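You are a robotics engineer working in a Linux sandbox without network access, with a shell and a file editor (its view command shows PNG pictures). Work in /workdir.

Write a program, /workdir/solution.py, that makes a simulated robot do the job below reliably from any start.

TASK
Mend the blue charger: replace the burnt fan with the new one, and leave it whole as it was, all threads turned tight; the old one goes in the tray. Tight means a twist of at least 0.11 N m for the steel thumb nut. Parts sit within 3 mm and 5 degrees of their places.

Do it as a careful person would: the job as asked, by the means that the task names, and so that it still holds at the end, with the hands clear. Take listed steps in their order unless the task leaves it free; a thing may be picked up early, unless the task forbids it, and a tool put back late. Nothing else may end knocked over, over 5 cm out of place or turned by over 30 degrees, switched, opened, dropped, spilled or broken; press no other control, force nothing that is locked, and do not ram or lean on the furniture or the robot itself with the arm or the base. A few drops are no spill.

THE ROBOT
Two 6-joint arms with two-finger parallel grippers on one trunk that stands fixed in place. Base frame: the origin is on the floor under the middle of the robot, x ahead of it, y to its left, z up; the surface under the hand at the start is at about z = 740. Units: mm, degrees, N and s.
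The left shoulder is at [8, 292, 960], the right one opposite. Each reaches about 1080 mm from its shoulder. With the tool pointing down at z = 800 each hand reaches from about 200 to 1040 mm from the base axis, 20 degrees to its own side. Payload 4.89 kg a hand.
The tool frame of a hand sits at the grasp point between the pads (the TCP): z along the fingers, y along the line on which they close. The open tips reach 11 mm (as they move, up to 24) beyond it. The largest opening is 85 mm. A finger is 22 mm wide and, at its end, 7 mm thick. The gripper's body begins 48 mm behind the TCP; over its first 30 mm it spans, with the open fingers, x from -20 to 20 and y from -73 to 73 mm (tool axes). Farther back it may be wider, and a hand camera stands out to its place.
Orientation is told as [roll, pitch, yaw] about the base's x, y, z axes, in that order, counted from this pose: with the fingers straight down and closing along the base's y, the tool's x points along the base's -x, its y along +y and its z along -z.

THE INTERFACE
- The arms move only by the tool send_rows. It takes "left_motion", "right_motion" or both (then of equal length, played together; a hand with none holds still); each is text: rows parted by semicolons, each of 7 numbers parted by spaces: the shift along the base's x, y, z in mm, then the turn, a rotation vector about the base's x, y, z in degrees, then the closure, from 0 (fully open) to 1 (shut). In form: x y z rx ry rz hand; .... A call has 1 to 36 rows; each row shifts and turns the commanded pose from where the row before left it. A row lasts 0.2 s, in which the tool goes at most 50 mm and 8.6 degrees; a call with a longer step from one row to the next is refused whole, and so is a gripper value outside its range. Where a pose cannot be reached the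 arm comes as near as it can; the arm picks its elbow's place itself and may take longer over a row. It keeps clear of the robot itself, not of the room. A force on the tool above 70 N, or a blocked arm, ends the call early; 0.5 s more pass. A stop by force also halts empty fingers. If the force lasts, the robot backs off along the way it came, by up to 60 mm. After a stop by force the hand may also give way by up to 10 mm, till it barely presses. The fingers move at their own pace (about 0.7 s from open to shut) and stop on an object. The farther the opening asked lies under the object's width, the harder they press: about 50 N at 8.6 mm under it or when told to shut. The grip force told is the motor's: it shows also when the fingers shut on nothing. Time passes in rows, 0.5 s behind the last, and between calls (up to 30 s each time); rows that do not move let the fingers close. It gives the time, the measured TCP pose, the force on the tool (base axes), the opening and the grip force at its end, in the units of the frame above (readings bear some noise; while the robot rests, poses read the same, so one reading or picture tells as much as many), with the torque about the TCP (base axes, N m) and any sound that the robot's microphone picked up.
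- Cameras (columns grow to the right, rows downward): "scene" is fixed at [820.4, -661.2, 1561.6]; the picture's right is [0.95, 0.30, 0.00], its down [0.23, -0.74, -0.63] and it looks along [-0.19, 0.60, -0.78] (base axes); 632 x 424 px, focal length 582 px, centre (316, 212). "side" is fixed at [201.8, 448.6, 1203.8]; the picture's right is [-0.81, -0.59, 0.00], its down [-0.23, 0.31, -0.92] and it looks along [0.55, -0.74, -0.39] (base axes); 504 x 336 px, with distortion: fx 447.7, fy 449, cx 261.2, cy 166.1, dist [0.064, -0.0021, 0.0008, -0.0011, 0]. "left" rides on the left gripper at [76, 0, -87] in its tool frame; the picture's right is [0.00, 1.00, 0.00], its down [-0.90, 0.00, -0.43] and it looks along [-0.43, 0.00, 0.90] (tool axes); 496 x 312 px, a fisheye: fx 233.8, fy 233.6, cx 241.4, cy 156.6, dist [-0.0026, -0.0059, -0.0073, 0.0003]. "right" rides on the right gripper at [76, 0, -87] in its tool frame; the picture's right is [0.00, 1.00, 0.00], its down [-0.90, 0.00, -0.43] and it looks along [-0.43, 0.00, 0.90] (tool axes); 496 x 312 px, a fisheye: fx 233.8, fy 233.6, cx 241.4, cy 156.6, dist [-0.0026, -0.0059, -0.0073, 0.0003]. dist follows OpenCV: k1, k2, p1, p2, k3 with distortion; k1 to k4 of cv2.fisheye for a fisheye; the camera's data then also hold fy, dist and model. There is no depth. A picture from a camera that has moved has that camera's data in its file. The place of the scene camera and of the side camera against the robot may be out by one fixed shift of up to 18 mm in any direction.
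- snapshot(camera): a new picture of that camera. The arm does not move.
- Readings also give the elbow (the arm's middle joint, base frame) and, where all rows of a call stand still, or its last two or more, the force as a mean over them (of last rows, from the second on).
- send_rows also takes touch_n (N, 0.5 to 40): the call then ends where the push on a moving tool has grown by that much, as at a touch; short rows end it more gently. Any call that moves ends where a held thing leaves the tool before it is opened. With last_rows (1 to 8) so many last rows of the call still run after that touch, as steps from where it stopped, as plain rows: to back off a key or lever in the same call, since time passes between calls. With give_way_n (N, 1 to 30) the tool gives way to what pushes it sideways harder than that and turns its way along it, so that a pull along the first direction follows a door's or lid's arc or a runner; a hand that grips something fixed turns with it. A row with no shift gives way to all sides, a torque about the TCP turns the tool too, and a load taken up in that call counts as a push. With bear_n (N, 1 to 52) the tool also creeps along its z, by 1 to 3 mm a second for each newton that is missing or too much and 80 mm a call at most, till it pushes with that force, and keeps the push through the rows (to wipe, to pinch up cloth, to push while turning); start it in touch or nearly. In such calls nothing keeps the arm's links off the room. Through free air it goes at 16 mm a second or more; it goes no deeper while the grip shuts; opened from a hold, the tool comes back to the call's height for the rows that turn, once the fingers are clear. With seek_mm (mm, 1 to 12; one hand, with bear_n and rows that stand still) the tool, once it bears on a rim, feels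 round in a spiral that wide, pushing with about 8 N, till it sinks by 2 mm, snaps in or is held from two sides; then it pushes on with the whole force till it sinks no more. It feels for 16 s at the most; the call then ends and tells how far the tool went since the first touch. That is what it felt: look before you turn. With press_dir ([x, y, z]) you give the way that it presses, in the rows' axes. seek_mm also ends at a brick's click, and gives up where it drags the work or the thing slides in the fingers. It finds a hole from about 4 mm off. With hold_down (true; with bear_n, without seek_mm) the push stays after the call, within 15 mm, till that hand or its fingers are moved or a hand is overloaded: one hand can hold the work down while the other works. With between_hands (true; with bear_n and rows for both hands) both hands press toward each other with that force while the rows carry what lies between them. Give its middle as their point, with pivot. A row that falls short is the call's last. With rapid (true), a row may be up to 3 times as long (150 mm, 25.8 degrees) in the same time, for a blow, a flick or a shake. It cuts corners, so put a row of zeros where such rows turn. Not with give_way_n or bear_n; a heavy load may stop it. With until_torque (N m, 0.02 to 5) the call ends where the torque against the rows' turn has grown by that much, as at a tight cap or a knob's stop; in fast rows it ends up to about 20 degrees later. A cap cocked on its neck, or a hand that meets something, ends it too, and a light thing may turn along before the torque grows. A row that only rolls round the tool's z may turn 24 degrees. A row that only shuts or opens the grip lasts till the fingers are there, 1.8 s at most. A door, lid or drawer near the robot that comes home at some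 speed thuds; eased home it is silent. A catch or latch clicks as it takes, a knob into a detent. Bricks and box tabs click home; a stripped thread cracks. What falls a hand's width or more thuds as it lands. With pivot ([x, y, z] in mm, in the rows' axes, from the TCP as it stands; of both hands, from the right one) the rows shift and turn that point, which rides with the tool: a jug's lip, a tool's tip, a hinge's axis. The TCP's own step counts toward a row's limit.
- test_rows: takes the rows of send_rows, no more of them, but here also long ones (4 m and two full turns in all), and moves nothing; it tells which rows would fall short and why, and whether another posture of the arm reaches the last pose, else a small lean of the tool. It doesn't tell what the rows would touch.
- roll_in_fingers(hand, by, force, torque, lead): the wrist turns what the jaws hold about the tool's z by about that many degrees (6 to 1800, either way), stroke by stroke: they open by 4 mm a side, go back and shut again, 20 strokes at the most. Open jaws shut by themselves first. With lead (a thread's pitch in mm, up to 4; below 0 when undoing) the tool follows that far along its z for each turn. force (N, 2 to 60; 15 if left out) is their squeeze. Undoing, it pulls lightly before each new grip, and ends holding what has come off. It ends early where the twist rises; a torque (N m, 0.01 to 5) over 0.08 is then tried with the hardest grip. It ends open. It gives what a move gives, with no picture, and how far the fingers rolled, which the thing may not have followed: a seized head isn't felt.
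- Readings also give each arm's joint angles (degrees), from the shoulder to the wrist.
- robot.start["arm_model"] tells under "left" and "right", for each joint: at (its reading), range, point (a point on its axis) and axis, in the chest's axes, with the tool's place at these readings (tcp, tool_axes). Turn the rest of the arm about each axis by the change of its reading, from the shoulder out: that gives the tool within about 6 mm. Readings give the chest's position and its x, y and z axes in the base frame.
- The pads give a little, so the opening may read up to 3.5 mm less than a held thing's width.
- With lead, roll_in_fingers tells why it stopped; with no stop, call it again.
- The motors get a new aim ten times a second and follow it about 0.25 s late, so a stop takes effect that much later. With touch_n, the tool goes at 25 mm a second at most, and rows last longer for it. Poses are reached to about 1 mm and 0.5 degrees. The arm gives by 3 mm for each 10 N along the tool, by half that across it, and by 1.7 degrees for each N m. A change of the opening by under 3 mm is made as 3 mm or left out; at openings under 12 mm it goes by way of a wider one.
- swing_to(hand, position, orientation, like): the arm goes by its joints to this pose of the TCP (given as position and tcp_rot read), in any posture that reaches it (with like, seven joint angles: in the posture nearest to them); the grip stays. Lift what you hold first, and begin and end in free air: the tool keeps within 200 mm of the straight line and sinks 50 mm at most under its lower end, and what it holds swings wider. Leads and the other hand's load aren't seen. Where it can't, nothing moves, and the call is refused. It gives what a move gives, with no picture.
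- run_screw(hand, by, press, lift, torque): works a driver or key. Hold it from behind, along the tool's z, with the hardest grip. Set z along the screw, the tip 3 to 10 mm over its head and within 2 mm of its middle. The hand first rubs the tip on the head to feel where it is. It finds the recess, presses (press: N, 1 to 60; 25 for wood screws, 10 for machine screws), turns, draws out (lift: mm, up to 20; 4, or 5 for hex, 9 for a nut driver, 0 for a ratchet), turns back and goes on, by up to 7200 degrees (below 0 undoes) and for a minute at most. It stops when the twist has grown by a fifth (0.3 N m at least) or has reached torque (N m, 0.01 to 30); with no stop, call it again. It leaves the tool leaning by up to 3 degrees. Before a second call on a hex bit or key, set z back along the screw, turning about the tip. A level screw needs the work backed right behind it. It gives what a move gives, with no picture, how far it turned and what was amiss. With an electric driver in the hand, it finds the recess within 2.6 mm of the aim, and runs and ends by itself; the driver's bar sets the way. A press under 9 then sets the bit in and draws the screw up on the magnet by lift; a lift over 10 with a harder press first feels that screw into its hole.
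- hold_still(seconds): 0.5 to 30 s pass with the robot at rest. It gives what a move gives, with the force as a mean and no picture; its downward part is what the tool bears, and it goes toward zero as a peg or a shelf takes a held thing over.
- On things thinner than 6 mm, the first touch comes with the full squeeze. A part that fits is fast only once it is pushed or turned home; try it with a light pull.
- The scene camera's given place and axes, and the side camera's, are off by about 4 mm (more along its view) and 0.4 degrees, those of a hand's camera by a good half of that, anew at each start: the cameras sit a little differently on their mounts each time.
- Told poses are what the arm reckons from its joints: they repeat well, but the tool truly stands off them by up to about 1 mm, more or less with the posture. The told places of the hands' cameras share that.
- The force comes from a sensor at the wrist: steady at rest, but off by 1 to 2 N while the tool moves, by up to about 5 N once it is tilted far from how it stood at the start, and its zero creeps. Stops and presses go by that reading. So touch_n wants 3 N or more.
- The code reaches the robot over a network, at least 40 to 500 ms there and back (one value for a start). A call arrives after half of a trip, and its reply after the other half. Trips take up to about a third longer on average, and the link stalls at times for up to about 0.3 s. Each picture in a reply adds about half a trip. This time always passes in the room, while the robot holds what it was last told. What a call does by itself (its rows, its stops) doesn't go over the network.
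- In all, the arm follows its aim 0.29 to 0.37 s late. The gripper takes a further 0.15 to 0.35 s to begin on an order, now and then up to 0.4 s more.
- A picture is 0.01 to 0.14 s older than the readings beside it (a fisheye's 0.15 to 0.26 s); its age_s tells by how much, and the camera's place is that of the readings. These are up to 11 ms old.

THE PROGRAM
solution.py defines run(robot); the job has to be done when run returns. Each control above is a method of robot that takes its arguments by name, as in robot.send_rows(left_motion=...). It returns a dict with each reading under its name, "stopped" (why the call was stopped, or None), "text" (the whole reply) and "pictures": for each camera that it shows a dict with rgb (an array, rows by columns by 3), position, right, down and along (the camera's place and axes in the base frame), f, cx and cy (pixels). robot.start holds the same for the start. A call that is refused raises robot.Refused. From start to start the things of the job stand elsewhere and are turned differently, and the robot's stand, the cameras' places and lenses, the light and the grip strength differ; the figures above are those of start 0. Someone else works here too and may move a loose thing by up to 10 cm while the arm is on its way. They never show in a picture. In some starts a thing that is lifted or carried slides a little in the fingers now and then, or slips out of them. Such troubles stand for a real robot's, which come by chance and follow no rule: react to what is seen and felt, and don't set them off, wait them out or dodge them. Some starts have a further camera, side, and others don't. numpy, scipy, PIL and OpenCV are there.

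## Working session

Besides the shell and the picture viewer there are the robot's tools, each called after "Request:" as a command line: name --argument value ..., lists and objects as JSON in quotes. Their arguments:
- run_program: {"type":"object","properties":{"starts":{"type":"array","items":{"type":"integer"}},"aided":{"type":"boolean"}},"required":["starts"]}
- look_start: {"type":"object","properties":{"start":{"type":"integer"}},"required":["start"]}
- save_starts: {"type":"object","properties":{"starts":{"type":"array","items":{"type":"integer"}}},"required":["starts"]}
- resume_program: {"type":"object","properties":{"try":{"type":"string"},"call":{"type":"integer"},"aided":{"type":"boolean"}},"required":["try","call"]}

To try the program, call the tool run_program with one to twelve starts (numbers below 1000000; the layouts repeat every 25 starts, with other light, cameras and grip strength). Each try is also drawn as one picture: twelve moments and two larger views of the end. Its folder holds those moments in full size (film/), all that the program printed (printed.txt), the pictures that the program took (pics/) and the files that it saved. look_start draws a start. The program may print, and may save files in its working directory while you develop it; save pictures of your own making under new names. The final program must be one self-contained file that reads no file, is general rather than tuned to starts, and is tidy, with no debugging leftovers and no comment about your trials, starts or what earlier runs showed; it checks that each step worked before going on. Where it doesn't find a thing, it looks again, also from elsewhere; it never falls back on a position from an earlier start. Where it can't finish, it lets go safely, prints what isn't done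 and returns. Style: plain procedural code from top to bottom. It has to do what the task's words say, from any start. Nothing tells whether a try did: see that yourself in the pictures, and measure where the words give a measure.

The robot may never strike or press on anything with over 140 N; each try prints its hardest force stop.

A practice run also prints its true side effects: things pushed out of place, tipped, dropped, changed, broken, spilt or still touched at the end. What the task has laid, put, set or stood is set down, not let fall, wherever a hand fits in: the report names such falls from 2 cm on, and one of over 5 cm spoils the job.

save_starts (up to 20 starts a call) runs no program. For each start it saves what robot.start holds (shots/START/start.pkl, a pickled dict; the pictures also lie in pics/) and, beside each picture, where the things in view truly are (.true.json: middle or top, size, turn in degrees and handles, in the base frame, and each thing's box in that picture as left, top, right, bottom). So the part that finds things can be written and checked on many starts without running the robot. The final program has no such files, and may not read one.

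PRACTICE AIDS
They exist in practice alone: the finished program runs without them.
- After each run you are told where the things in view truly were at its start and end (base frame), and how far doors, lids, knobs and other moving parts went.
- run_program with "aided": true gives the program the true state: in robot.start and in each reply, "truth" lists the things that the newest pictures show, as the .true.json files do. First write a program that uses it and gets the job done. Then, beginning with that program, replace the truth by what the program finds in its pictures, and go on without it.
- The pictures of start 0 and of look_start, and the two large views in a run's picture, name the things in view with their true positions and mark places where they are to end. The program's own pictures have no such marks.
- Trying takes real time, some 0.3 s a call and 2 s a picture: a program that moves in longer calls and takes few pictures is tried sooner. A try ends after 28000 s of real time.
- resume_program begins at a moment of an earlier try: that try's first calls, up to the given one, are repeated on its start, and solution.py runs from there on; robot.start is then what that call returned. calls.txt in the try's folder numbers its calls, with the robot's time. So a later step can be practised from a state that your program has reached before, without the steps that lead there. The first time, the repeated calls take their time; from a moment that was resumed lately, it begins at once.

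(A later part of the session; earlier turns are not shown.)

```bash
cd /workdir/dev; cat p1_head.py p2_motion.py
```

```text
"""Replace the burnt fan of the blue charger, with the right arm and its hand camera.

Lengths are in mm and angles in degrees. A pose is a pair (place, axes). The frame of a
part lies in the middle of its underside, that of the charger in the middle of its top;
x points to the plug and its socket. The guard and the filter under it are carried as one
part, the cover, unless a mishap parts them.
"""
import itertools
import math

import cv2
import numpy as np
from scipy.optimize import least_squares
from scipy.spatial.transform import Rotation

# The work.
MAT_Z = 742.0
TRAY_Z = MAT_Z + 4.0
DECK_Z = MAT_Z + 56.0
STUD_Z = DECK_Z + 51.5
STUDS = {'nut 1': (-25.0, -25.0), 'nut 2': (25.0, 25.0)}
SEAT_Z = {'old fan': DECK_Z, 'new fan': DECK_Z, 'cover': DECK_Z + 25, 'filter': DECK_Z + 25, 'guard': DECK_Z + 35,
          'nut': DECK_Z + 43}
BOXES = {
    'charger': ((-88, -54, -56), (88, 54, 0)),
    'tray': ((-52, -60, 0), (52, 60, 24)),
    'old fan': ((-30, -30, 0), (30, 30, 25)),
    'new fan': ((-30, -30, 0), (30, 30, 25)),
    'cover': ((-30, -30, 0), (30, 30, 18)),
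    'filter': ((-30, -30, 0), (30, 30, 10)),
    'guard': ((-30, -30, 0), (30, 30, 8)),
    'nut': ((-8, -8, 0), (8, 8, 14)),
}
PITCH = 0.8
PLUG_HEIGHT = 10.0
BOARD_SLOPE = 1.5

# The robot.
FULLY_OPEN = 85.0
HAND_LENGTH = 242.0
ARM_LENGTH = 920.0
WRIST_OFFSET = 133.3
WRIST_LIMIT = 165.0
CAMERA_OFFSET = 76.0
TOOL_DOWN = np.diag([-1.0, 1.0, -1.0])
LEFT_PARKED = (450.0, 480.0, 1080.0)
TRAVEL_Z, VIEW_Z, LOOKOUT_Z = 905.0, 915.0, 1050.0
AREA_MIDDLE, AREA_HALF, CELL = (750.0, -80.0), 450.0, 2.5

state = {}


class Failed(Exception):
    """A step could not be done."""


class Missing(Exception):
    """A thing is nowhere to be found."""


def kind(name):
    return name.rstrip(' 12')


def members(name):
    return ['filter', 'guard'] if name == 'cover' else [name]


def breadth(name):
    return 2 * BOXES[kind(name)][1][1]


def height(name):
    return BOXES[kind(name)][1][2]


def corners(name):
    return np.array(list(itertools.product(*zip(*BOXES[kind(name)]))), float)


# ---------------------------------------------------------------- geometry

def turn(rotvec):
    return Rotation.from_rotvec(np.asarray(rotvec, float), degrees=True).as_matrix()


def turn_of(axes):
    return Rotation.from_matrix(axes).as_rotvec(degrees=True)


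def about_z(angle):
    return turn([0, 0, angle])


def wrap(angle, period=360.0):
    return (angle + period / 2) % period - period / 2


def flat_pose(x, y, z, yaw):
    return np.array([x, y, z], float), about_z(yaw)


def yaw_of(pose):
    return math.degrees(math.atan2(pose[1][1, 0], pose[1][0, 0]))


def tilt_of(pose):
    return math.degrees(math.acos(np.clip(pose[1][2, 2], -1, 1)))


def place(pose, points):
    return np.asarray(points, float) @ pose[1].T + pose[0]


def local(pose, points):
    return (np.asarray(points, float) - pose[0]) @ pose[1]


def compose(a, b):
    return place(a, b[0]), a[1] @ b[1]


def relative(a, b):
    """Pose b in the frame of pose a."""
    return local(a, b[0]), a[1].T @ b[1]


def inverse(pose):
    return relative(pose, flat_pose(0, 0, 0, 0))


def nudged(pose, change):
    """A pose after a shift and a turn, both in the base's axes."""
    return pose[0] + change[:3], turn(change[3:]) @ pose[1]


def raised(pose, by):
    return pose[0] + [0, 0, by], pose[1]


def turned(pose, angle):
    return pose[0], pose[1] @ about_z(angle)


def nearest_quarter(pose, other):
    """A pose after so many quarter turns that it is most like another."""
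    return max((turned(pose, angle) for angle in (0, 90, 180, 270)), key=lambda each: np.sum(each[1] * other[1]))


def pitched(pose, angle):
    return pose[0], pose[1] @ turn([0, angle, 0])


def apart(a, b):
    """The level distance between two poses."""
    return math.hypot(*(a[0] - b[0])[:2])


def tip_reach(width):
    """How far the finger tips stand beyond the TCP at this opening."""
    return float(np.interp(width, [0, 18, 25, 40, 60, 70, 85], [23.7, 23.6, 23.3, 21.9, 18.4, 15.8, 11.0]))


# ---------------------------------------------------------------- motion
# The hand's pose has its z upward, so that its yaw and tilt read like those of a part.
# Its camera stands on the side of -x.

def note(reply):
    """Keep the newest readings of the right hand."""
    axes = Rotation.from_euler('xyz', reply['right_tcp_rot'], degrees=True).as_matrix()
    state.update(reply=reply, hand=(np.array(reply['right_position'], float), axes), width=reply['right_grip_width'],
                 wrist=reply['right_joint angles'][-1])
    if reply.get('stopped') or 'aim' not in state:
        state['aim'] = state['hand']
    return reply


def is_gripped(name):
    return state['width'] > breadth(name) - 5


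def send(robot, steps, **options):
    """Play rows of shift and turn at the opening last asked. Tells whether they were stopped."""
    steps = np.diff(np.round(np.cumsum(steps, 0), 1), axis=0, prepend=0)
    closure = 1 - state['opening'] / FULLY_OPEN
    text = '; '.join(' '.join('%.1f' % value for value in step) + ' %.3f' % closure for step in steps)
    for step in steps:
        state['aim'] = nudged(state['aim'], step)
    stopped = bool(note(robot.send_rows(right_motion=text, **options))['stopped'])
    if state['held'] and not is_gripped(state['held']):
        raise Failed('the %s slipped out of the fingers' % state['held'])
    return stopped


def set_fingers(robot, opening):
    state['opening'] = opening
    send(robot, [np.zeros(6)])


def wrist_angle(pose):
    """The angle of the arm's last joint with the hand at this pose."""
    x, y, _ = place(pose, [0, 0, HAND_LENGTH]) - state['shoulder']
    bearing = math.atan2(y, x) - math.asin(WRIST_OFFSET / max(math.hypot(x, y), WRIST_OFFSET))
    x, y, _ = np.cross([-math.sin(bearing), math.cos(bearing), 0], pose[1][:, 2]) @ pose[1]
    return math.degrees(math.atan2(y, x))


def with_wrist(pose, angle):
    """The same pose, turned so that the arm's last joint stands at this angle."""
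    return turned(pose, wrist_angle(pose) - angle)


def stretch(pose):
    """How far from the shoulder this pose of the hand puts the wrist."""
    return np.linalg.norm(place(pose, [0, 0, HAND_LENGTH]) - state['shoulder'])


def within_reach(pose):
    """The pose itself or, where that is too far, the same with the hand leaning outward."""
    outward = pose[0] - state['shoulder']
    axis = np.array([outward[1], -outward[0], 0]) / math.hypot(outward[0], outward[1])
    for angle in np.arange(0, 35, 0.25):
        leaning = pose[0], turn(angle * axis) @ pose[1]
        if stretch(leaning) <= ARM_LENGTH:
            break
    return leaning


def path(start, goal, count):
    """So many steps from one pose to another: straight, and the way round that the wrist allows."""
    lean = np.cross(start[1][:, 2], goal[1][:, 2])
    lean *= math.degrees(math.atan2(np.linalg.norm(lean), start[1][:, 2] @ goal[1][:, 2])) / (np.linalg.norm(lean) + 1e-12)
    aim, steps = start, []
    for part in np.arange(1, count + 1) / count:
        pose = with_wrist(nudged(start, part * np.r_[goal[0] - start[0], lean]),
                          (1 - part) * wrist_angle(start) + part * wrist_angle(goal))
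        steps.append(np.round(np.r_[pose[0] - aim[0], turn_of(pose[1] @ aim[1].T)], 1))
        aim = nudged(aim, steps[-1])
    return steps


def move(robot, goal, step=45.0, rest=1, **options):
    """Go to a pose of the hand. Tells whether something stopped it on the way."""
    count = max(1, math.ceil(np.linalg.norm(goal[0] - state['aim'][0]) / step))
    while True:
        steps = path(state['aim'], goal, count)
        excess = max(np.linalg.norm(row[3:]) for row in steps) / 8.2
        if excess <= 1:
            break
        count = math.ceil(count * excess)
    steps += [np.zeros(6)] * rest
    return any(send(robot, steps[first:first + 36], **options) for first in range(0, len(steps), 36))


def go(robot, goal, **options):
    """Move through free air, and make sure of getting there."""
    goal = within_reach(goal)
    for _ in range(2):
        if move(robot, goal, **options):
            raise Failed('the hand met something on its way')
        if np.linalg.norm(goal[0] - state['hand'][0]) < 5:
            return
        state['aim'] = state['hand']
    raise Failed('the hand could not reach its aim')


def feel(robot, goal, step, force):
    """Go slowly toward a pose. Tells whether a touch came first."""
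    return move(robot, within_reach(goal), step=step, touch_n=force)


def aim_at_height(z):
    return raised(state['aim'], z - state['aim'][0][2])


def settle(robot, goal, within):
    """Correct what the arm's friction leaves over between the hand and a pose."""
    for _ in range(5):
        miss = np.r_[goal[0] - state['hand'][0], turn_of(goal[1] @ state['hand'][1].T)]
        if math.hypot(miss[0], miss[1]) <= within and np.abs(miss[3:]).max() <= 0.5:
            break
        send(robot, [0.6 * miss, np.zeros(6)])


def line_up(robot, goal):
    go(robot, goal)
    settle(robot, within_reach(goal), 0.3)


def free_height():
    """The height at which the hand, with what it holds, passes over everything."""
    return TRAVEL_Z + 35 * bool(state['astray'])


def rise(robot):
    if state['aim'][0][2] < free_height() - 3:
        go(robot, aim_at_height(free_height()), step=30, rest=0)


def travel(robot, goal):
    """Go up, across and down to a pose in free air."""
    rise(robot)
    if goal[0][2] < free_height():
        go(robot, raised(goal, free_height() - goal[0][2]), rest=0)
    go(robot, goal)


def roll(robot, angle, per_row, lead=0.0, **options):
    """Turn the hand about its own axis, along a thread of this lead. Tells whether it was stopped."""
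    count = max(1, math.ceil(abs(angle) / per_row))
    axis = state['aim'][1][:, 2]
    return send(robot, [np.r_[0, 0, lead / 360, axis] * angle / count] * count + [np.zeros(6)], **options)


def park_left_arm(robot):
    shift = np.array(LEFT_PARKED) - state['reply']['left_position']
    count = max(1, math.ceil(np.linalg.norm(shift) / 40))
    note(robot.send_rows(left_motion='; '.join(['%.1f %.1f %.1f 0 0 0 0' % tuple(shift / count)] * count)))
```

```bash
cd /workdir/dev; cat p3_vision.py
```

```text
# ---------------------------------------------------------------- cameras

def mounted(picture, mount):
    """The camera of a picture, put right by the mount's error (shift, turn; camera axes)."""
    axes = Rotation.from_matrix(np.array([picture['right'], picture['down'], picture['along']]).T).as_matrix()
    return {'pose': (np.array(picture['position']) + axes @ mount[:3], axes @ turn(mount[3:])),
            'focal': np.array([picture['f'], picture.get('fy', picture['f'])]),
            'centre': np.array([picture['cx'], picture['cy']]),
            'fisheye': picture.get('model') == 'fisheye',
            'dist': np.array(picture.get('dist', np.zeros(5)), float)}


def make_view(picture, tool, width, mount):
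    """A picture with its camera, the hand's pose and the channels that edges are sought in."""
    view = mounted(picture, mount)
    rgb = picture['rgb'].astype(np.float32)
    smooth = cv2.GaussianBlur(rgb, (0, 0), 0.6)
    grey = smooth.mean(2)
    view.update(picture=picture, tool=tool, width=width, rgb=rgb, soft=cv2.GaussianBlur(rgb, (0, 0), 1.1), boxes=[],
                channels=np.dstack([grey, smooth[..., 2] - smooth[..., 0]]))
    return view


def look(robot):
    picture = robot.snapshot(camera='right')['pictures']['right']
    hand = state['hand']
    view = make_view(picture, (hand[0], hand[1] @ TOOL_DOWN), state['width'], state['mount'])
    if state['held']:
        low, high = BOXES[kind(state['held'])]
        view['boxes'].append((compose(hand, state['grip']), np.subtract(low, (4, 1, 5)), np.add(high, (4, 1, 1))))
    return view


def project(view, points):
    q = local(view['pose'], points)
    k = view['dist']
    if view['fisheye']:
        r = np.hypot(q[..., 0], q[..., 1]) + 1e-9
        t = np.arctan2(r, q[..., 2])
        s = t * t
        scale = np.where(t < 1.4, t * (1 + s * (k[0] + s * (k[1] + s * (k[2] + s * k[3])))), 9.0) / r
        uv = q[..., :2] * scale[..., None]
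    else:
        uv = q[..., :2] / np.maximum(q[..., 2:], 1.0)
        u, v = uv[..., 0], uv[..., 1]
        s = np.minimum(u * u + v * v, 3.0)
        radial = 1 + s * (k[0] + s * (k[1] + s * k[4]))
        uv = np.stack([u * radial + 2 * k[2] * u * v + k[3] * (s + 2 * u * u),
                       v * radial + k[2] * (s + 2 * v * v) + 2 * k[3] * u * v], -1)
    return uv * view['focal'] + view['centre']


def sight_lines(view, pixels):
    """The directions in which the hand's fisheye sees these pixels."""
    flat = (pixels - view['centre']) / view['focal']
    bent = angle = np.linalg.norm(flat, axis=1, keepdims=True) + 1e-9
    for _ in range(4):
        angle = bent / np.polyval(np.r_[view['dist'][3::-1], 1], angle ** 2)
    return np.hstack([flat / bent * np.sin(angle), np.cos(angle)]) @ view['pose'][1].T


def sample(image, uv):
    uv = uv.astype(np.float32)
    return cv2.remap(image, uv[..., 0], uv[..., 1], cv2.INTER_CUBIC, borderMode=cv2.BORDER_REPLICATE)


def behind_box(view, points, pose, low, high):
    """Which points a box (corners low and high in the frame of pose) hides from the camera."""
    eye = local(pose, view['pose'][0])
    ray = local(pose, points) - eye
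    ray = np.where(np.abs(ray) < 1e-9, 1e-9, ray)
    a, b = (np.array(low) - eye) / ray, (np.array(high) - eye) / ray
    enter, leave = np.minimum(a, b).max(-1), np.maximum(a, b).min(-1)
    return (enter < leave) & (enter < 1) & (leave > 0)


def visible(view, points, boxes=()):
    """Which points lie in the picture, with neither the gripper nor one of the boxes before them."""
    uv = project(view, points)
    rows, cols = view['rgb'].shape[:2]
    seen = (uv[..., 0] > 4) & (uv[..., 0] < cols - 5) & (uv[..., 1] > 4) & (uv[..., 1] < rows - 5)
    seen &= np.linalg.norm((uv - view['centre']) / view['focal'], axis=-1) < 1.0
    gap, tip = view['width'] / 2 - 0.5, tip_reach(view['width']) + 2
    hand = [((-13, gap, -50), (13, gap + 12, tip)), ((-21, gap + 3, -70), (21, 82, tip - 30))]
    hand += [((a[0], -b[1], a[2]), (b[0], -a[1], b[2])) for a, b in hand] + [((-21, -82, -90), (21, 82, -47))]
    for box in [(view['tool'], low, high) for low, high in hand] + view['boxes'] + list(boxes):
        seen &= ~behind_box(view, points, *box)
    return seen


def plane_grid(pose, half, step):
    """Points of a square patch of a pose's xy plane; x runs along the columns, y along the rows."""
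    ticks = np.arange(-half, half + step / 2, step)
    x, y = np.meshgrid(ticks, ticks)
    return place(pose, np.stack([x, y, np.zeros_like(x)], -1))


# ---------------------------------------------------------------- edge models
# A row of a model is one point of an edge: place (3), normal in the part's plane (2), how the
# picture changes along that normal, and when the edge counts.

BRIGHTER, DARKER, LESS_BLUE, BLUER, ANY_CHANGE = range(5)
ALWAYS, WALL_HIDDEN, WALL_SHOWN = range(3)


def ring(x, y, z, radius, change, when=ALWAYS, count=None):
    a = np.linspace(0, 2 * math.pi, count or max(14, int(3.5 * radius)), endpoint=False) + 0.1
    return np.array([[x + radius * c, y + radius * s, z, c, s, change, when] for c, s in zip(np.cos(a), np.sin(a))])


def frame(x0, x1, y0, y1, z, change, when=ALWAYS, corner=3.0):
    rows = []
    for x in np.arange(x0 + corner, x1 - corner + 0.01, 2.0):
        rows += [[x, y0, z, 0, -1, change, when], [x, y1, z, 0, 1, change, when]]
    for y in np.arange(y0 + corner, y1 - corner + 0.01, 2.0):
        rows += [[x0, y, z, -1, 0, change, when], [x1, y, z, 1, 0, change, when]]
    return np.array(rows)


def corner_holes(z, signs=((1, 1), (-1, -1), (1, -1), (-1, 1))):
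    return np.vstack([ring(25 * x, 25 * y, z, 2.05, BRIGHTER, count=20) for x, y in signs])


def grille(z):
    """The bars and rings of the guard, lighter than what lies behind them."""
    rows = np.vstack([ring(0, 0, z, r + 1.15 * side, DARKER if side > 0 else BRIGHTER) for r in (11, 17, 23) for side in (-1, 1)])
    rows = rows[np.abs(rows[:, :2]).min(1) > 2.5]
    bars = []
    for along in (-26, -20, -14, -8, 8, 14, 20, 26):
        for side in (-1, 1):
            bars += [[along, 1.15 * side, z, 0, side, DARKER, ALWAYS], [1.15 * side, along, z, side, 0, DARKER, ALWAYS]]
    return np.vstack([rows, bars])


def square(z, change):
    return frame(-30, 30, -30, 30, z, change, WALL_HIDDEN, 5)


FREE_CORNERS = ((1, -1), (-1, 1))
CASE = frame(-87.7, 87.7, -54.0, 54.0, -4, LESS_BLUE, WALL_HIDDEN, 7)
LABEL = frame(-81.3, -40.6, -18.3, 18.3, -0.4, BLUER)
HUB = ring(0, 0, 23.6, 11.25, LESS_BLUE)
BORE = ring(0, 0, 14, 2.25, BRIGHTER, count=20)
HELD_MODELS = {
    'cover': corner_holes(18.5),
    'guard': corner_holes(8.5),
    'filter': corner_holes(10),
    'new fan': np.vstack([corner_holes(25), HUB]),
    'old fan': corner_holes(25),
    'nut': BORE,
}
LOOSE_MODELS = {
    'charger': np.vstack([CASE, LABEL]),
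    'tray': np.vstack([frame(-52, 52, -60, 60, 24, BLUER, WALL_HIDDEN, 8), frame(-52, 52, -60, 60, 0, BLUER, WALL_SHOWN, 8)]),
    'cover': np.vstack([HELD_MODELS['cover'], square(18, ANY_CHANGE)]),
    'guard': np.vstack([HELD_MODELS['guard'], square(8, ANY_CHANGE)]),
    'filter': np.vstack([HELD_MODELS['filter'], square(10, ANY_CHANGE)]),
    'new fan': np.vstack([HELD_MODELS['new fan'], square(25, ANY_CHANGE)]),
    'old fan': np.vstack([HELD_MODELS['old fan'], square(25, ANY_CHANGE)]),
    'nut': np.vstack([BORE, ring(0, 0, 14, 7.8, ANY_CHANGE, WALL_HIDDEN)]),
}
STACK_MODELS = {
    None: ring(0, 0, 0.2, 26.7, BLUER),
    'old fan': np.vstack([corner_holes(25, FREE_CORNERS), square(25, BLUER)[::3]]),
    'new fan': np.vstack([corner_holes(25, FREE_CORNERS), HUB]),
    'filter': np.vstack([corner_holes(35, FREE_CORNERS), square(35, DARKER)[::3]]),
    'guard': np.vstack([corner_holes(43.5, FREE_CORNERS), grille(43.3)]),
}
STACK_MODELS['cover'] = STACK_MODELS['guard']
PLATE_FACE = np.vstack([corner_holes(0), frame(-30, 30, -30, 30, 0, ANY_CHANGE, corner=5)[::2],
                        ring(0, 0, 0, 26.7, ANY_CHANGE, count=40)])
NUT_SIDE = np.vstack([frame(-1, 7, -7.9, 7.9, 8, LESS_BLUE, corner=1), frame(-7, -1, -4, 4, 8, LESS_BLUE, corner=1)])
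# The ways in which a nut stands on the mat: its edges, the yaws to try, and its pose in the model's frame.
NUT_STANCES = (
    (np.vstack([BORE, ring(0, 0, 14, 7.8, LESS_BLUE, WALL_HIDDEN, 60)]), 0, flat_pose(0, 0, 0, 0)),
    (np.vstack([BORE, ring(0, 0, 8, 7.8, LESS_BLUE, WALL_HIDDEN, 60)]), 0, pitched(flat_pose(0, 0, 14, 0), 180)),
    (NUT_SIDE[(NUT_SIDE[:, 0] != -1) | (np.abs(NUT_SIDE[:, 1]) > 5)], range(-180, 180, 6), pitched(flat_pose(-7, 0, 8, 0), 90)),
)


def in_sight(view, model, pose, boxes=()):
    """The rows of a model whose edges can be seen at this pose."""
    points = place(pose, model[:, :3])
    normals = model[:, 3:5] @ pose[1][:, :2].T
    facing = np.sum((view['pose'][0] - points) * normals, 1)
    use = visible(view, points + 1.5 * normals, boxes) & visible(view, points - 1.5 * normals, boxes)
    return model[use & np.choose(model[:, 6].astype(int), [True, facing < 0, facing > 0])]


def changes(kinds, step):
    """Steps in the picture's channels, each read as the kind of change that its edge should show."""
    grey, blue = step[..., 0], step[..., 1]
    return np.choose(kinds.astype(int), [grey, -grey, -blue, blue, np.hypot(grey, blue)])


def best_match(views, model, pose, ranges, boxes=()):
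    """Try a grid of poses round this one: ranges gives the shifts along its axes and the turns about them.

    Gives the pose at which the model's edges show best in the views, and how well, up to 1."""
    grid = np.stack(np.meshgrid(*ranges), -1).reshape(-1, 6).astype(float)
    turns, scores = turn(grid[:, 3:]), []
    for view in views:
        rows = in_sight(view, model, pose, boxes)
        if len(rows) < 12:
            continue
        sides = []
        for side in (-1.2, 1.2):
            points = rows[:, :3] + side * np.pad(rows[:, 3:5], ((0, 0), (0, 1)))
            points = np.einsum('gij,pj->gpi', turns, points) + grid[:, None, :3]
            sides.append(sample(view['channels'], project(view, place(pose, points))))
        level = (sides[0][..., 0] + sides[1][..., 0]) / 2 + 10
        scores.append(np.tanh(changes(rows[:, 5], sides[1] - sides[0]) / (0.25 * level)).mean(1))
    if not scores:
        return pose, 0.0
    scores = np.mean(scores, 0)
    best = (scores - 0.002 * np.linalg.norm(grid / np.maximum(1, np.abs(grid).max(0) / 12), axis=1)).argmax()
    return compose(pose, (grid[best, :3], turns[best])), float(scores[best])


def match_edges(view, model, pose, reach, boxes=()):
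    """Seek each model point's edge in the picture, within reach pixels along its normal.

    Gives the rows of the model that are in sight, their pixels, the normals there and the edges' strengths."""
    model = in_sight(view, model, pose, boxes)
    points, normals = place(pose, model[:, :3]), model[:, 3:5] @ pose[1][:, :2].T
    if not len(model):
        return model, np.zeros((0, 2)), np.zeros((0, 2)), np.zeros(0)
    uv = project(view, points)
    across = (project(view, points + 0.2 * np.cross(pose[1][:, 2], normals)) - uv)[:, ::-1] * [1, -1]
    across *= np.sign(np.sum(across * (project(view, points + 0.2 * normals) - uv), 1))[:, None]
    across /= np.linalg.norm(across, axis=1, keepdims=True) + 1e-12
    steps = np.arange(-reach - 0.75, reach + 0.76, 0.25)
    profile = sample(view['channels'], uv[:, None] + steps[None, :, None] * across[:, None])
    response, steps = changes(model[:, 5:6], profile[:, 4:] - profile[:, :-4]), steps[2:-2]
    peak = (response[:, 1:-1] >= response[:, :-2]) & (response[:, 1:-1] >= response[:, 2:])
    score = np.where(peak, response[:, 1:-1] * (1 - 0.4 * (steps[1:-1] / reach) ** 2), 0)
    best, rows = score.argmax(1) + 1, np.arange(len(model))
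    before, top, after = (response[rows, best + k] for k in (-1, 0, 1))
    shift = steps[best] + 0.25 * np.clip(0.5 * (after - before) / (2 * top - before - after + 1e-6), -1, 1)
    return model, uv + shift[:, None] * across, across, np.where(score.max(1) > 0, top, 0)


def misses(view, pose, matches):
    """How far, in pixels, the model's points lie from the edges matched to them."""
    model, pixels, across, _ = matches
    return np.sum((project(view, place(pose, model[:, :3])) - pixels) * across, 1)


def fit_edges(view, model, pose, spread, boxes=(), reaches=(3, 2, 2)):
    """Fit a pose to the picture. spread tells how far it may be off along and about its own axes.

    Gives the pose and the share of the points in sight that found their edge."""
    def changed(by):
        return compose(pose, (by[:3], turn(by[3:])))

    spread = np.maximum(np.array(spread, float), 1e-3)
    change = np.zeros(6)
    for reach in reaches:
        matches = match_edges(view, model, changed(change), reach, boxes)
        if len(matches[0]) < 12:
            return pose, 0.0
        trust = np.clip(matches[3] / 8, 0, 1) ** 2
        for width in (reach, 0.6 * reach, 0.45 * reach):
            miss = misses(view, changed(change), matches)
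            slopes = np.column_stack([(misses(view, changed(change + 0.01 * e), matches) - miss) / 0.01 for e in np.eye(6)])
            weight = trust * np.clip(1 - (miss / (1.5 * width)) ** 2, 0, 1) ** 2 / 0.4 ** 2
            normal = slopes.T @ (weight[:, None] * slopes) + np.diag(spread ** -2)
            change -= np.linalg.solve(normal, slopes.T @ (weight * miss) + change / spread ** 2)
    good = (np.abs(misses(view, changed(change), matches)) < 0.8) & (matches[3] > 2)
    return changed(change), float(good.mean())
```

```bash
cd /workdir/dev; cat p4_find.py
```

```text
# ---------------------------------------------------------------- colours
# How a thing looks from above: a patch of some colour on a ground of another, the patch's half sizes
# and its height in the thing's frame, and the yaws to try. The new fan is known by its hub.

LOOKS = {
    'charger': ('blue', 'mat', (88, 54), 0, range(0, 180, 5)),
    'tray': ('yellow', 'mat', (52, 60), 13, range(0, 180, 5)),
    'new fan': ('azure', 'black', (10, 10), 24, [0]),
    'old fan': ('brown', 'mat', (30, 30), 20, range(0, 90, 6)),
    'nut': ('pale', 'mat', (8, 8), 11, [0]),
}


def tones(rgb):
    """Lightness, coolness and greenness, on a scale where the light's colour only adds a constant."""
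    red, green, blue = np.moveaxis(np.log(np.maximum(rgb, 0) + 4), -1, 0)
    return np.stack([green, blue - red, green - (red + blue) / 2], -1)


def ramp(value, low, high):
    return np.clip((value - low) / (high - low), 0, 1)


def colours(view, points):
    """How much each point of a grid looks like each colour, judged against the mat's."""
    light, cool, green = np.moveaxis(tones(sample(view['soft'], project(view, points))) - state['mat'], -1, 0)
    lit = ramp(light, -1.5, -1.1)
    tan = ramp(np.hypot(cool, 2 * green), 0.26, 0.16)
    return {'mat': tan * lit,
            'bare mat': tan * ramp(light, -0.9, -0.6),
            'blue': ramp(cool, 0.55, 0.8) * ramp(light, -2.0, -1.6),
            'yellow': ramp(cool, -0.4, -0.7) * ramp(green, 0.15, 0.3),
            'azure': ramp(cool, 0.85, 1.1) * ramp(green, -0.08, -0.02) * lit,
            'black': 1 - lit,
            'brown': ramp(light, -0.5, -0.9) * ramp(cool, 0.4, 0.2),
            'pale': lit * ramp(cool, 0.04, 0.24) * ramp(cool, 0.9, 0.7)}


def area_grid(z):
    return plane_grid(flat_pose(*AREA_MIDDLE, z, 0), AREA_HALF, CELL)


def learn_mat(views):
    """The mat's colour is the commonest one in the middle of the work area."""
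    points = plane_grid(flat_pose(*AREA_MIDDLE, MAT_Z, 0), 170, 4)
    seen = np.vstack([tones(sample(view['soft'], project(view, points)))[visible(view, points)] for view in views])
    seen = seen[(seen[:, 0] > math.log(45)) & (seen[:, 1] > -1) & (seen[:, 1] < 0.3)]
    if len(seen) < 200:
        raise Failed('the mat is not to be seen')
    tone = np.median(seen, 0)
    for width in (0.2, 0.12, 0.08):
        tone = np.median(seen[np.abs(seen[:, 1] - tone[1]) < width], 0)
    state['mat'] = tone


def map_mat(views):
    """Note where the mat is bare, where things can stand on it, and the foot of the board behind it."""
    points = area_grid(MAT_Z)
    like = np.max([colours(view, points)['bare mat'] * visible(view, points) for view in views], 0)
    patches = cv2.morphologyEx((like > 0.8).astype(np.uint8), cv2.MORPH_OPEN, np.ones((7, 7), np.uint8))
    _, labels, sizes, middles = cv2.connectedComponentsWithStats(patches, connectivity=4)
    off_middle = np.linalg.norm(middles * CELL - AREA_HALF, axis=1)
    bare = (patches > 0) & ((sizes[:, cv2.CC_STAT_AREA] > 1500) & (off_middle < 250))[labels]
    if not bare.any():
        raise Failed('the mat is not to be seen')
    rows = bare.any(1)
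    x, y = np.where(bare, points[..., 0], 0).max(1)[rows], points[rows, 0, 1]
    foot = least_squares(lambda line: line[0] + line[1] * y - x, [np.median(x), 0], loss='cauchy', f_scale=6).x
    whole = cv2.fillConvexPoly(np.zeros_like(patches), cv2.convexHull(cv2.findNonZero(bare.astype(np.uint8))), 1)
    area = (cv2.dilate(whole, np.ones((25, 25), np.uint8)) > 0) & (points[..., 0] < foot[0] + foot[1] * points[..., 1])
    state.update(bare=bare, foot=foot, area=area)


def search(views, name):
    """The place in the views that looks most like this thing standing on the mat: its pose and a score."""
    colour, ground, half, top, yaws = LOOKS[kind(name)]
    z = MAT_Z - BOXES[kind(name)][0][2]
    points = area_grid(z + top)
    seen = np.array([visible(view, points) for view in views])
    found = [colours(view, points) for view in views]
    like, like_ground = ((np.sum([each[key] for each in found] * seen, 0) / np.maximum(seen.sum(0), 1)).astype(np.float32)
                         for key in (colour, ground))
    for other, pose in state['things'].items():
        if kind(name) == 'nut' and other not in state['astray'] and other not in ('charger', 'tray'):
            like *= np.abs(local(pose, points)[..., :2]).max(-1) > BOXES[kind(other)][1][0] + 5
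    best = None, 0.0
    for yaw in yaws:
        patch = plane_grid(flat_pose(0, 0, 0, -yaw), CELL * math.ceil(np.linalg.norm(np.add(half, 16)) / CELL), CELL)
        beyond = (np.abs(patch[..., :2]) - half).max(-1)
        inside = ramp(beyond, CELL / 2, -CELL / 2)
        around = ramp(beyond, 16, 16 - CELL) - inside
        inside, around = inside / inside.sum(), around / around.sum()
        stands_out, on_ground = (cv2.filter2D(image, -1, zone, borderType=cv2.BORDER_CONSTANT)
                                 for image, zone in ((like, inside - around), (like_ground, around)))
        scores = stands_out * (0.3 + 0.7 * on_ground) * state['area']
        cell = np.unravel_index(scores.argmax(), scores.shape)
        if scores[cell] > best[1]:
            best = flat_pose(*points[cell][:2], z, yaw), float(scores[cell])
    return best


# ---------------------------------------------------------------- room for the hand

def stack_boxes(charger):
    """Boxes round what sits on the studs."""
    boxes = [(charger, (-31, -31, 0), (31, 31, SEAT_Z[name] + height(name) - DECK_Z - 1)) for name in state['stack'][-1:]]
    return boxes + [(charger, np.r_[STUDS[nut], 43] - (8, 8, 0), np.r_[STUDS[nut], 56] + (8, 8, 0)) for nut in state['nuts']]


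def clearance(hand, opening, spared=None):
    """The least distance from the fingers, the hand, its camera and the wrist to the board and the things."""
    side, tip = opening / 2, tip_reach(opening)
    outline = [(11, side, -tip), (11, side + 8, -tip), (12, side + 12, 5), (15, side + 27, 30), (20, 73, 48), (20, 35, 48)]
    outline = [(a * x, b * y, z) for x, y, z in outline for a in (-1, 0, 1) for b in (-1, 1)]
    outline += [(x, y, 62) for x in (-55, -80, -105) for y in (-28, 0, 28)]
    points = place(hand, outline + [(0, 0, z) for z in (110, 175, HAND_LENGTH)])
    inward = (state['shoulder'] - points[-1]) * (1, 1, 0)
    points = np.vstack([points, points[-1] + 100 * inward / np.linalg.norm(inward)])
    radii = np.r_[np.zeros(len(outline)), 48, 55, 70, 70]
    foot = state['foot'][0] + state['foot'][1] * points[:, 1]
    gaps = [(points[:, 2] - MAT_Z + BOARD_SLOPE * (foot - points[:, 0])) / math.hypot(1, BOARD_SLOPE)]
    boxes = [(pose, *BOXES[kind(name)]) for name, pose in state['things'].items() if name != spared]
    if 'charger' in state['things'] and spared != 'charger':
        charger = state['things']['charger']
        boxes += stack_boxes(charger) + [(charger, np.r_[stud, 0] - 5, np.r_[stud, 48] + 5) for stud in STUDS.values()]
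    for pose, low, high in boxes:
        inside = local(pose, points)
        beyond = np.maximum(low - inside, inside - high)
        gaps.append(np.linalg.norm(np.maximum(beyond, 0), axis=1) + np.minimum(beyond.max(1), 0))
    return float(np.min(gaps - radii))


def merit(hand, opening, spared=None):
    """How well a pose suits the hand: room round it, easy reach, little turning, the wrist off its limits."""
    reached = within_reach(hand)
    wrist, room = wrist_angle(reached), clearance(reached, opening, spared)
    return (min(room, 25) + 12 * min(room, 0) - 0.3 * max(0, stretch(hand) - ARM_LENGTH)
            - 0.02 * abs(wrist - state['wrist']) - 100 * (abs(wrist) > WRIST_LIMIT + 5))


# ---------------------------------------------------------------- finding things

LOOKOUTS = ((635, -120), (835, -120), (700, -280), (700, 60), (850, -280), (850, 60), (560, -200), (560, 0))
SHIFTS = np.arange(-9, 9.1, 1.5)


def measure(view, name, guess):
    """The pose of a thing that stands near the guessed one, or None if it does not show there."""
    model = LOOSE_MODELS[kind(name)]
    boxes = stack_boxes(guess) if name == 'charger' else []
    twists = 0 if kind(name) == 'nut' else range(-45, 45, 3) if 'fan' in name else np.arange(-6, 6.1, 1.5)
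    ranges = [SHIFTS, SHIFTS, 0, 0, 0, twists]
    pose, score = best_match([view], model, guess, ranges, boxes)
    if name == 'tray':
        pose, score = max((pose, score), best_match([view], model, turned(guess, 90), ranges), key=lambda match: match[1])
    if name == 'charger' and len(in_sight(view, LABEL, pose, boxes)) > 30:
        if best_match([view], LABEL, pose, [SHIFTS[4:-4], SHIFTS[4:-4], 0, 0, 0, 0], boxes)[1] < 0.55:
            pose, score = best_match([view], model, turned(guess, 180), ranges, boxes)
    pose, share = fit_edges(view, model, pose, [2, 2, 0, 0, 0, 0 if kind(name) == 'nut' else 2], boxes)
    log('measure', name, pose, score, share)
    return pose if score > 0.68 and share > 0.3 else None


def viewpoint(name, yaw=None):
    """A pose of the hand that puts its camera over a thing."""
    pose = state['things'][name]

    def facing(angle):
        middle, beyond = pose[0], CAMERA_OFFSET - 25
        if name == 'charger':
            middle, beyond = place(pose, [-25 - 15 * math.cos(math.radians(angle - yaw_of(pose))), 0, 0]), CAMERA_OFFSET
        return flat_pose(*(middle + about_z(angle) @ [beyond, 0, 0])[:2], VIEW_Z, angle)

    if yaw is not None:
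        return facing(yaw)
    return max((facing(yaw_of(pose) + angle) for angle in range(0, 360, 90)), key=lambda hand: merit(hand, FULLY_OPEN))


def confirm(robot, name, yaw):
    """Look at a thing from above, and follow it up if it stands elsewhere. Gives the last view, or None."""
    for _ in range(4):
        guess = state['things'][name]
        travel(robot, viewpoint(name, yaw))
        view = look(robot)
        pose = measure(view, name, guess)
        if pose is None:
            pose, score = search([view], name)
            log('search', name, pose, score)
            if score < 0.15:
                return None
        elif apart(pose, guess) < 12 and abs(wrap(yaw_of(pose) - yaw_of(guess))) < 20:
            state['things'][name] = pose
            return view
        state['things'][name] = pose
    return None


def find(robot, name, yaw=None):
    """Find a thing: where it was last seen, else from one lookout after another. Gives a close view of it."""
    view = name in state['things'] and confirm(robot, name, yaw)
    for spot in LOOKOUTS:
        if view:
            break
        travel(robot, flat_pose(*spot, LOOKOUT_Z, 0))
        pose, score = search([look(robot)], name)
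        log('lookout', name, pose, score)
        if score > 0.2:
            state['things'][name] = pose
            view = confirm(robot, name, yaw)
    if not view:
        raise Missing('the %s is not to be found' % name)
    return view


def find_fan(robot, name):
    """Find a loose fan, and turn its pose so that x points to the plug that stands out on one side."""
    view = find(robot, name)
    for angle in (180, 90, 180, None):
        sides = [turned(state['things'][name], quarter) for quarter in (0, 90, 180, 270)]
        contrast = []
        for side in sides:
            plug, left, right = (tones(sample(view['soft'], project(view, plane_grid(
                compose(side, flat_pose(36.5, y, 8, 0)), 1.5, 1)))).mean((0, 1)) * (0.5, 1, 2) for y in (0, 13, -13))
            contrast.append(min(np.linalg.norm(plug - left), np.linalg.norm(plug - right)))
        log('plug', np.array(contrast))
        second, first = np.sort(contrast)[-2:]
        if first > max(0.15, 2.5 * second):
            state['things'][name] = sides[np.argmax(contrast)]
            return
        if angle:
            view = find(robot, name, yaw_of(state['hand']) + angle)
    raise Failed('the plug of the %s is not to be seen' % name)


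def fit_stack(view, top):
    """The charger's pose by its label and by this topmost part of its stack, and how well that part shows."""
    charger = state['things']['charger']
    nuts = stack_boxes(charger)[len(state['stack'][-1:]):]
    charger, _ = fit_edges(view, np.vstack([LABEL, STACK_MODELS[top]]), charger, [1.5, 1.5, 0, 0, 0, 1], nuts)
    _, score = best_match([view], STACK_MODELS[top], charger, [[-0.5, 0, 0.5], [-0.5, 0, 0.5], 0, 0, 0, 0], nuts)
    log('stack', top, charger, score)
    return charger, score


def find_studs(robot, yaw):
    """Find the charger as finely as its studs need it, with the hand at this yaw. Gives the view."""
    view = find(robot, 'charger', yaw)
    charger, score = fit_stack(view, state['stack'][-1] if state['stack'] else None)
    if score < 0.5:
        raise Failed('the top of the charger does not look as it should')
    state['things']['charger'] = charger
    return view


def survey(robot):
    """Get to know the mat, and roughly where the charger, the tray and the new fan stand."""
    views = []
    for spot in LOOKOUTS[:2]:
        travel(robot, flat_pose(*spot, LOOKOUT_Z, 0))
        views.append(look(robot))
    learn_mat(views)
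    map_mat(views)
    for name in ('charger', 'tray', 'new fan'):
        pose, score = max((search([view], name) for view in views), key=lambda found: found[1])
        log('survey', name, pose, score)
        if score > 0.3:
            state['things'][name] = pose
        else:
            find(robot, name)


def fit_mount(views, charger):
    """The camera's mounting error and the charger's pose that best explain several views of it.

    The guard may sit a little off, and the arm may stand a little off its told pose in each view."""
    model = np.vstack([LABEL, STACK_MODELS['guard']])
    matches = []
    for view in views:
        pose, _ = fit_edges(view, LOOSE_MODELS['charger'], charger, [5, 5, 0, 0, 0, 3], stack_boxes(charger), (8, 5, 3))
        pose, _ = fit_edges(view, model, pose, [2, 2, 3, 0.3, 0.3, 1], stack_boxes(pose))
        matches.append(match_edges(view, model, pose, 2, stack_boxes(pose)))
    spread = np.r_[2.5, 2.5, 4, 0.25, 0.25, 0.25, 50, 50, 50, 0.3, 0.3, 0.4, [0.3, 0.3, 0.3, 0.03, 0.03, 0.08] * len(views)]

    def shifted(pose, by):
        return nudged(pose, np.r_[by[:2], 0, 0, 0, by[2]])

    def pixels_off(x):
        case = shifted(charger, x[6:9])
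        guard = shifted(case, x[9:12])
        parts = []
        for view, match, off in zip(views, matches, x[12:].reshape(-1, 6)):
            camera = mounted(view['picture'], x[:6])
            miss = np.where(match[0][:, 2] > 20, misses(camera, nudged(guard, off), match), misses(camera, nudged(case, off), match))
            parts.append(miss * np.clip(match[3] / 8, 0, 1))
        return np.concatenate(parts)

    x = least_squares(lambda x: np.r_[np.arcsinh(pixels_off(x) / 0.5), x / spread], np.zeros(len(spread)), max_nfev=12).x
    log('fit', np.abs(x[12:].reshape(-1, 6)).max(0), math.sqrt(np.mean(pixels_off(x) ** 2)))
    agreed = math.sqrt(np.mean(pixels_off(x) ** 2)) < 0.8 and np.abs(x / spread).max() < 6
    return x[:6], shifted(charger, x[6:9]), agreed


def calibrate(robot):
    """Find how the camera sits on the hand, from pictures of the charger taken with the wrist turned."""
    for _ in range(3):
        find(robot, 'charger')
        charger, views = state['things']['charger'], []
        side = math.copysign(120, state['wrist'])
        for wrist, high in ((side, False), (side, True), (0, True), (0, False), (-side, False), (-side, True)):
            over = with_wrist(flat_pose(*charger[0][:2], 955 if high else 900, 0), wrist)
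            go(robot, compose(over, flat_pose(0, 55 if high else -35, 0, 0)))
            views.append(look(robot))
        for _ in range(2):
            mount, charger, agreed = fit_mount(views, charger)
            views = [make_view(view['picture'], view['tool'], view['width'], mount) for view in views]
        log('mount', mount, charger, agreed)
        if agreed:
            state['mount'], state['things']['charger'] = mount, charger
            return
    raise Failed('the pictures of the charger do not agree')
```

```bash
cd /workdir/dev; cat p4b_stray.py
```

```text
# ---------------------------------------------------------------- finding what has fallen or been pushed

def circle_round(robot, spot, radius, z):
    """Pictures of a spot from all sides, taken higher up where the hand needs the room."""
    set_fingers(robot, FULLY_OPEN)
    views = []
    for wrist in math.copysign(1, state['wrist']) * np.arange(157.5, -160, -45):
        hand = compose(with_wrist(flat_pose(*spot[:2], z, 0), wrist), flat_pose(-radius, 0, 0, 0))
        while clearance(within_reach(hand), FULLY_OPEN) < 22:
            hand = raised(hand, 10)
        if stretch(within_reach(hand)) <= ARM_LENGTH:
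            (go if views else travel)(robot, hand)
            views.append(look(robot))
    return views


def dark_spots(view):
    """The directions in which a view shows small dark spots."""
    light = cv2.GaussianBlur(np.log(view['rgb'].mean(2) + 30), (0, 0), 0.9)
    rims = [cv2.circle(np.zeros((9, 9), np.uint8), (4, 4), radius, 1) for radius in (3, 4)]
    depth = np.max([cv2.erode(light, rim) for rim in rims], 0) - light
    middles = []
    for row, col in zip(*np.nonzero((depth == cv2.dilate(depth, np.ones((5, 5)))) & (depth > 0.035))):
        patch = cv2.getRectSubPix(light, (7, 7), (float(col), float(row)))
        weight = np.maximum(0, light[row, col] + 0.7 * depth[row, col] - patch)
        middles.append([col, row] + np.array([weight.sum(0), weight.sum(1)]) @ np.arange(-3, 4) / weight.sum())
    lines = sight_lines(view, np.reshape(middles, (-1, 2)))
    return lines[visible(view, view['pose'][0] + 150 * lines)]


def spots_in_space(a, b):
    """The points over the table at which two views both show a dark spot."""
    lines_a, lines_b = dark_spots(a)[:, None], dark_spots(b)[None]
    base, normal = b['pose'][0] - a['pose'][0], np.cross(lines_a, lines_b)
    size = np.sum(normal ** 2, -1) + 1e-9
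    far = np.sum(np.cross(base, lines_b) * normal, -1) / size
    points = a['pose'][0] + far[..., None] * lines_a + normal * (normal @ base / size / 2)[..., None]
    meet = (np.abs(normal @ base) < 1.3 * np.sqrt(size)) & (far > 50) & (far < 400)
    return points[meet & (points[..., 2] > MAT_Z - 4) & (points[..., 2] < STUD_Z + 40)]


def square_faces(a, b):
    """Poses of faces whose corner holes two views may show: three holes, or the upper two of a plate on edge."""
    points = spots_in_space(a, b)
    gaps = np.linalg.norm(points[:, None] - points, axis=-1)
    side, diagonal, high = np.abs(gaps - 50) < 2, np.abs(gaps - 70.7) < 2, np.abs(points[:, 2] - MAT_Z - 55) < 2.5
    holes = [points[[i, k, j]] for i, j in np.argwhere(np.triu(diagonal)) for k in np.flatnonzero(side[i] & side[j])]
    holes += [(points[i], points[k], points[k] - (0, 0, 50)) for i, k in np.argwhere(np.triu(side) & high & high[:, None])]
    for first, corner, last in holes:
        normal = np.cross(first - corner, last - corner)
        normal *= np.sign(normal @ (a['pose'][0] - corner)) / 50
        yield (first + last) / 2, Rotation.align_vectors([normal, first - corner], [[0, 0, 50], [50, 0, 0]])[0].as_matrix()


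def plates_in(views):
    """The poses of the guard and the filter, as far as the views show them, however they lie."""
    def before(face):
        return [view for view in views if local(face, view['pose'][0])[2] > 0.35 * math.dist(face[0], view['pose'][0])]

    faces = [best_match(pair, PLATE_FACE, face, [0] * 6) for pair in zip(views, views[1:] + views[:1])
             for face in square_faces(*pair) if len(before(face)) > 1]
    plates, near, bars = {}, (-0.8, 0, 0.8), grille(0)
    any_bars = np.where(np.arange(7) == 5, ANY_CHANGE, bars)
    for face, score in sorted(faces, key=lambda found: -found[1])[:60]:
        if score < 0.5:
            break
        face, _ = best_match(before(face), PLATE_FACE, face, [near, near, near, 0, 0, 0])
        flush, deep = (np.mean([abs(best_match([view], bars, face, [0, 0, z, 0, 0, 0])[1]) for view in before(face)] or [0])
                       for z in (0, -7.5))
        if max(flush, deep) > 0.2:
            plates.setdefault('guard', compose(face, flat_pose(0, 0, -8.5, 0)) if flush > deep else pitched(face, 180))
        elif best_match(before(face), any_bars, face, [0] * 6)[1] < 0.3:
            plates.setdefault('filter', compose(face, flat_pose(0, 0, -10, 0)))
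    return plates


def nut_in(robot, views, nut):
    """The pose of a nut that the views show, upright or not, from a closer look at it."""
    guess, score = search(views, nut)
    log('nut search', guess, score)
    if score < 0.2:
        return {}
    views, near = circle_round(robot, guess[0], 0, MAT_Z + 88), range(-6, 7)
    found = [(*best_match(views, model, guess, [near, near, 0, 0, 0, yaws]), stance) for model, yaws, stance in NUT_STANCES]
    log('nut stances', *[each for match in found for each in match[:2]])
    pose, score, stance = max(found, key=lambda match: match[1])
    return {nut: compose(pose, stance)} if score > 0.27 else {}


def locate(robot):
    """Find a stray part, round where it was lost or else all over the mat. Of several, gives the highest."""
    lost = sorted(state['astray'])
    if 'fan' in lost[0]:
        find_fan(robot, lost[0])
        return lost[0]
    last_seen = state['things'][lost[0]][0]
    spots = [(last_seen, 0), (last_seen, 60), (state['things']['charger'][0], 0)]
    for spot, wider in spots + [(spot, wider) for wider in (0, 60) for spot in LOOKOUTS]:
        views = circle_round(robot, spot, *((wider, VIEW_Z) if kind(lost[0]) == 'nut' else (90 + wider, TRAVEL_Z)))
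        if len(views) < 2:
            continue
        found = nut_in(robot, views, lost[0]) if kind(lost[0]) == 'nut' else plates_in(views)
        found = {name: nearest_quarter(pose, state['things'][name]) for name, pose in found.items() if name in lost}
        log('located', *[each for name, pose in found.items() for each in (name, pose, tilt_of(pose))])
        if found:
            state['things'].update(found)
            return max(found, key=lambda name: place(found[name], corners(name))[:, 2].max())
    raise Missing('the %s is not to be found' % ' or the '.join(lost))
```

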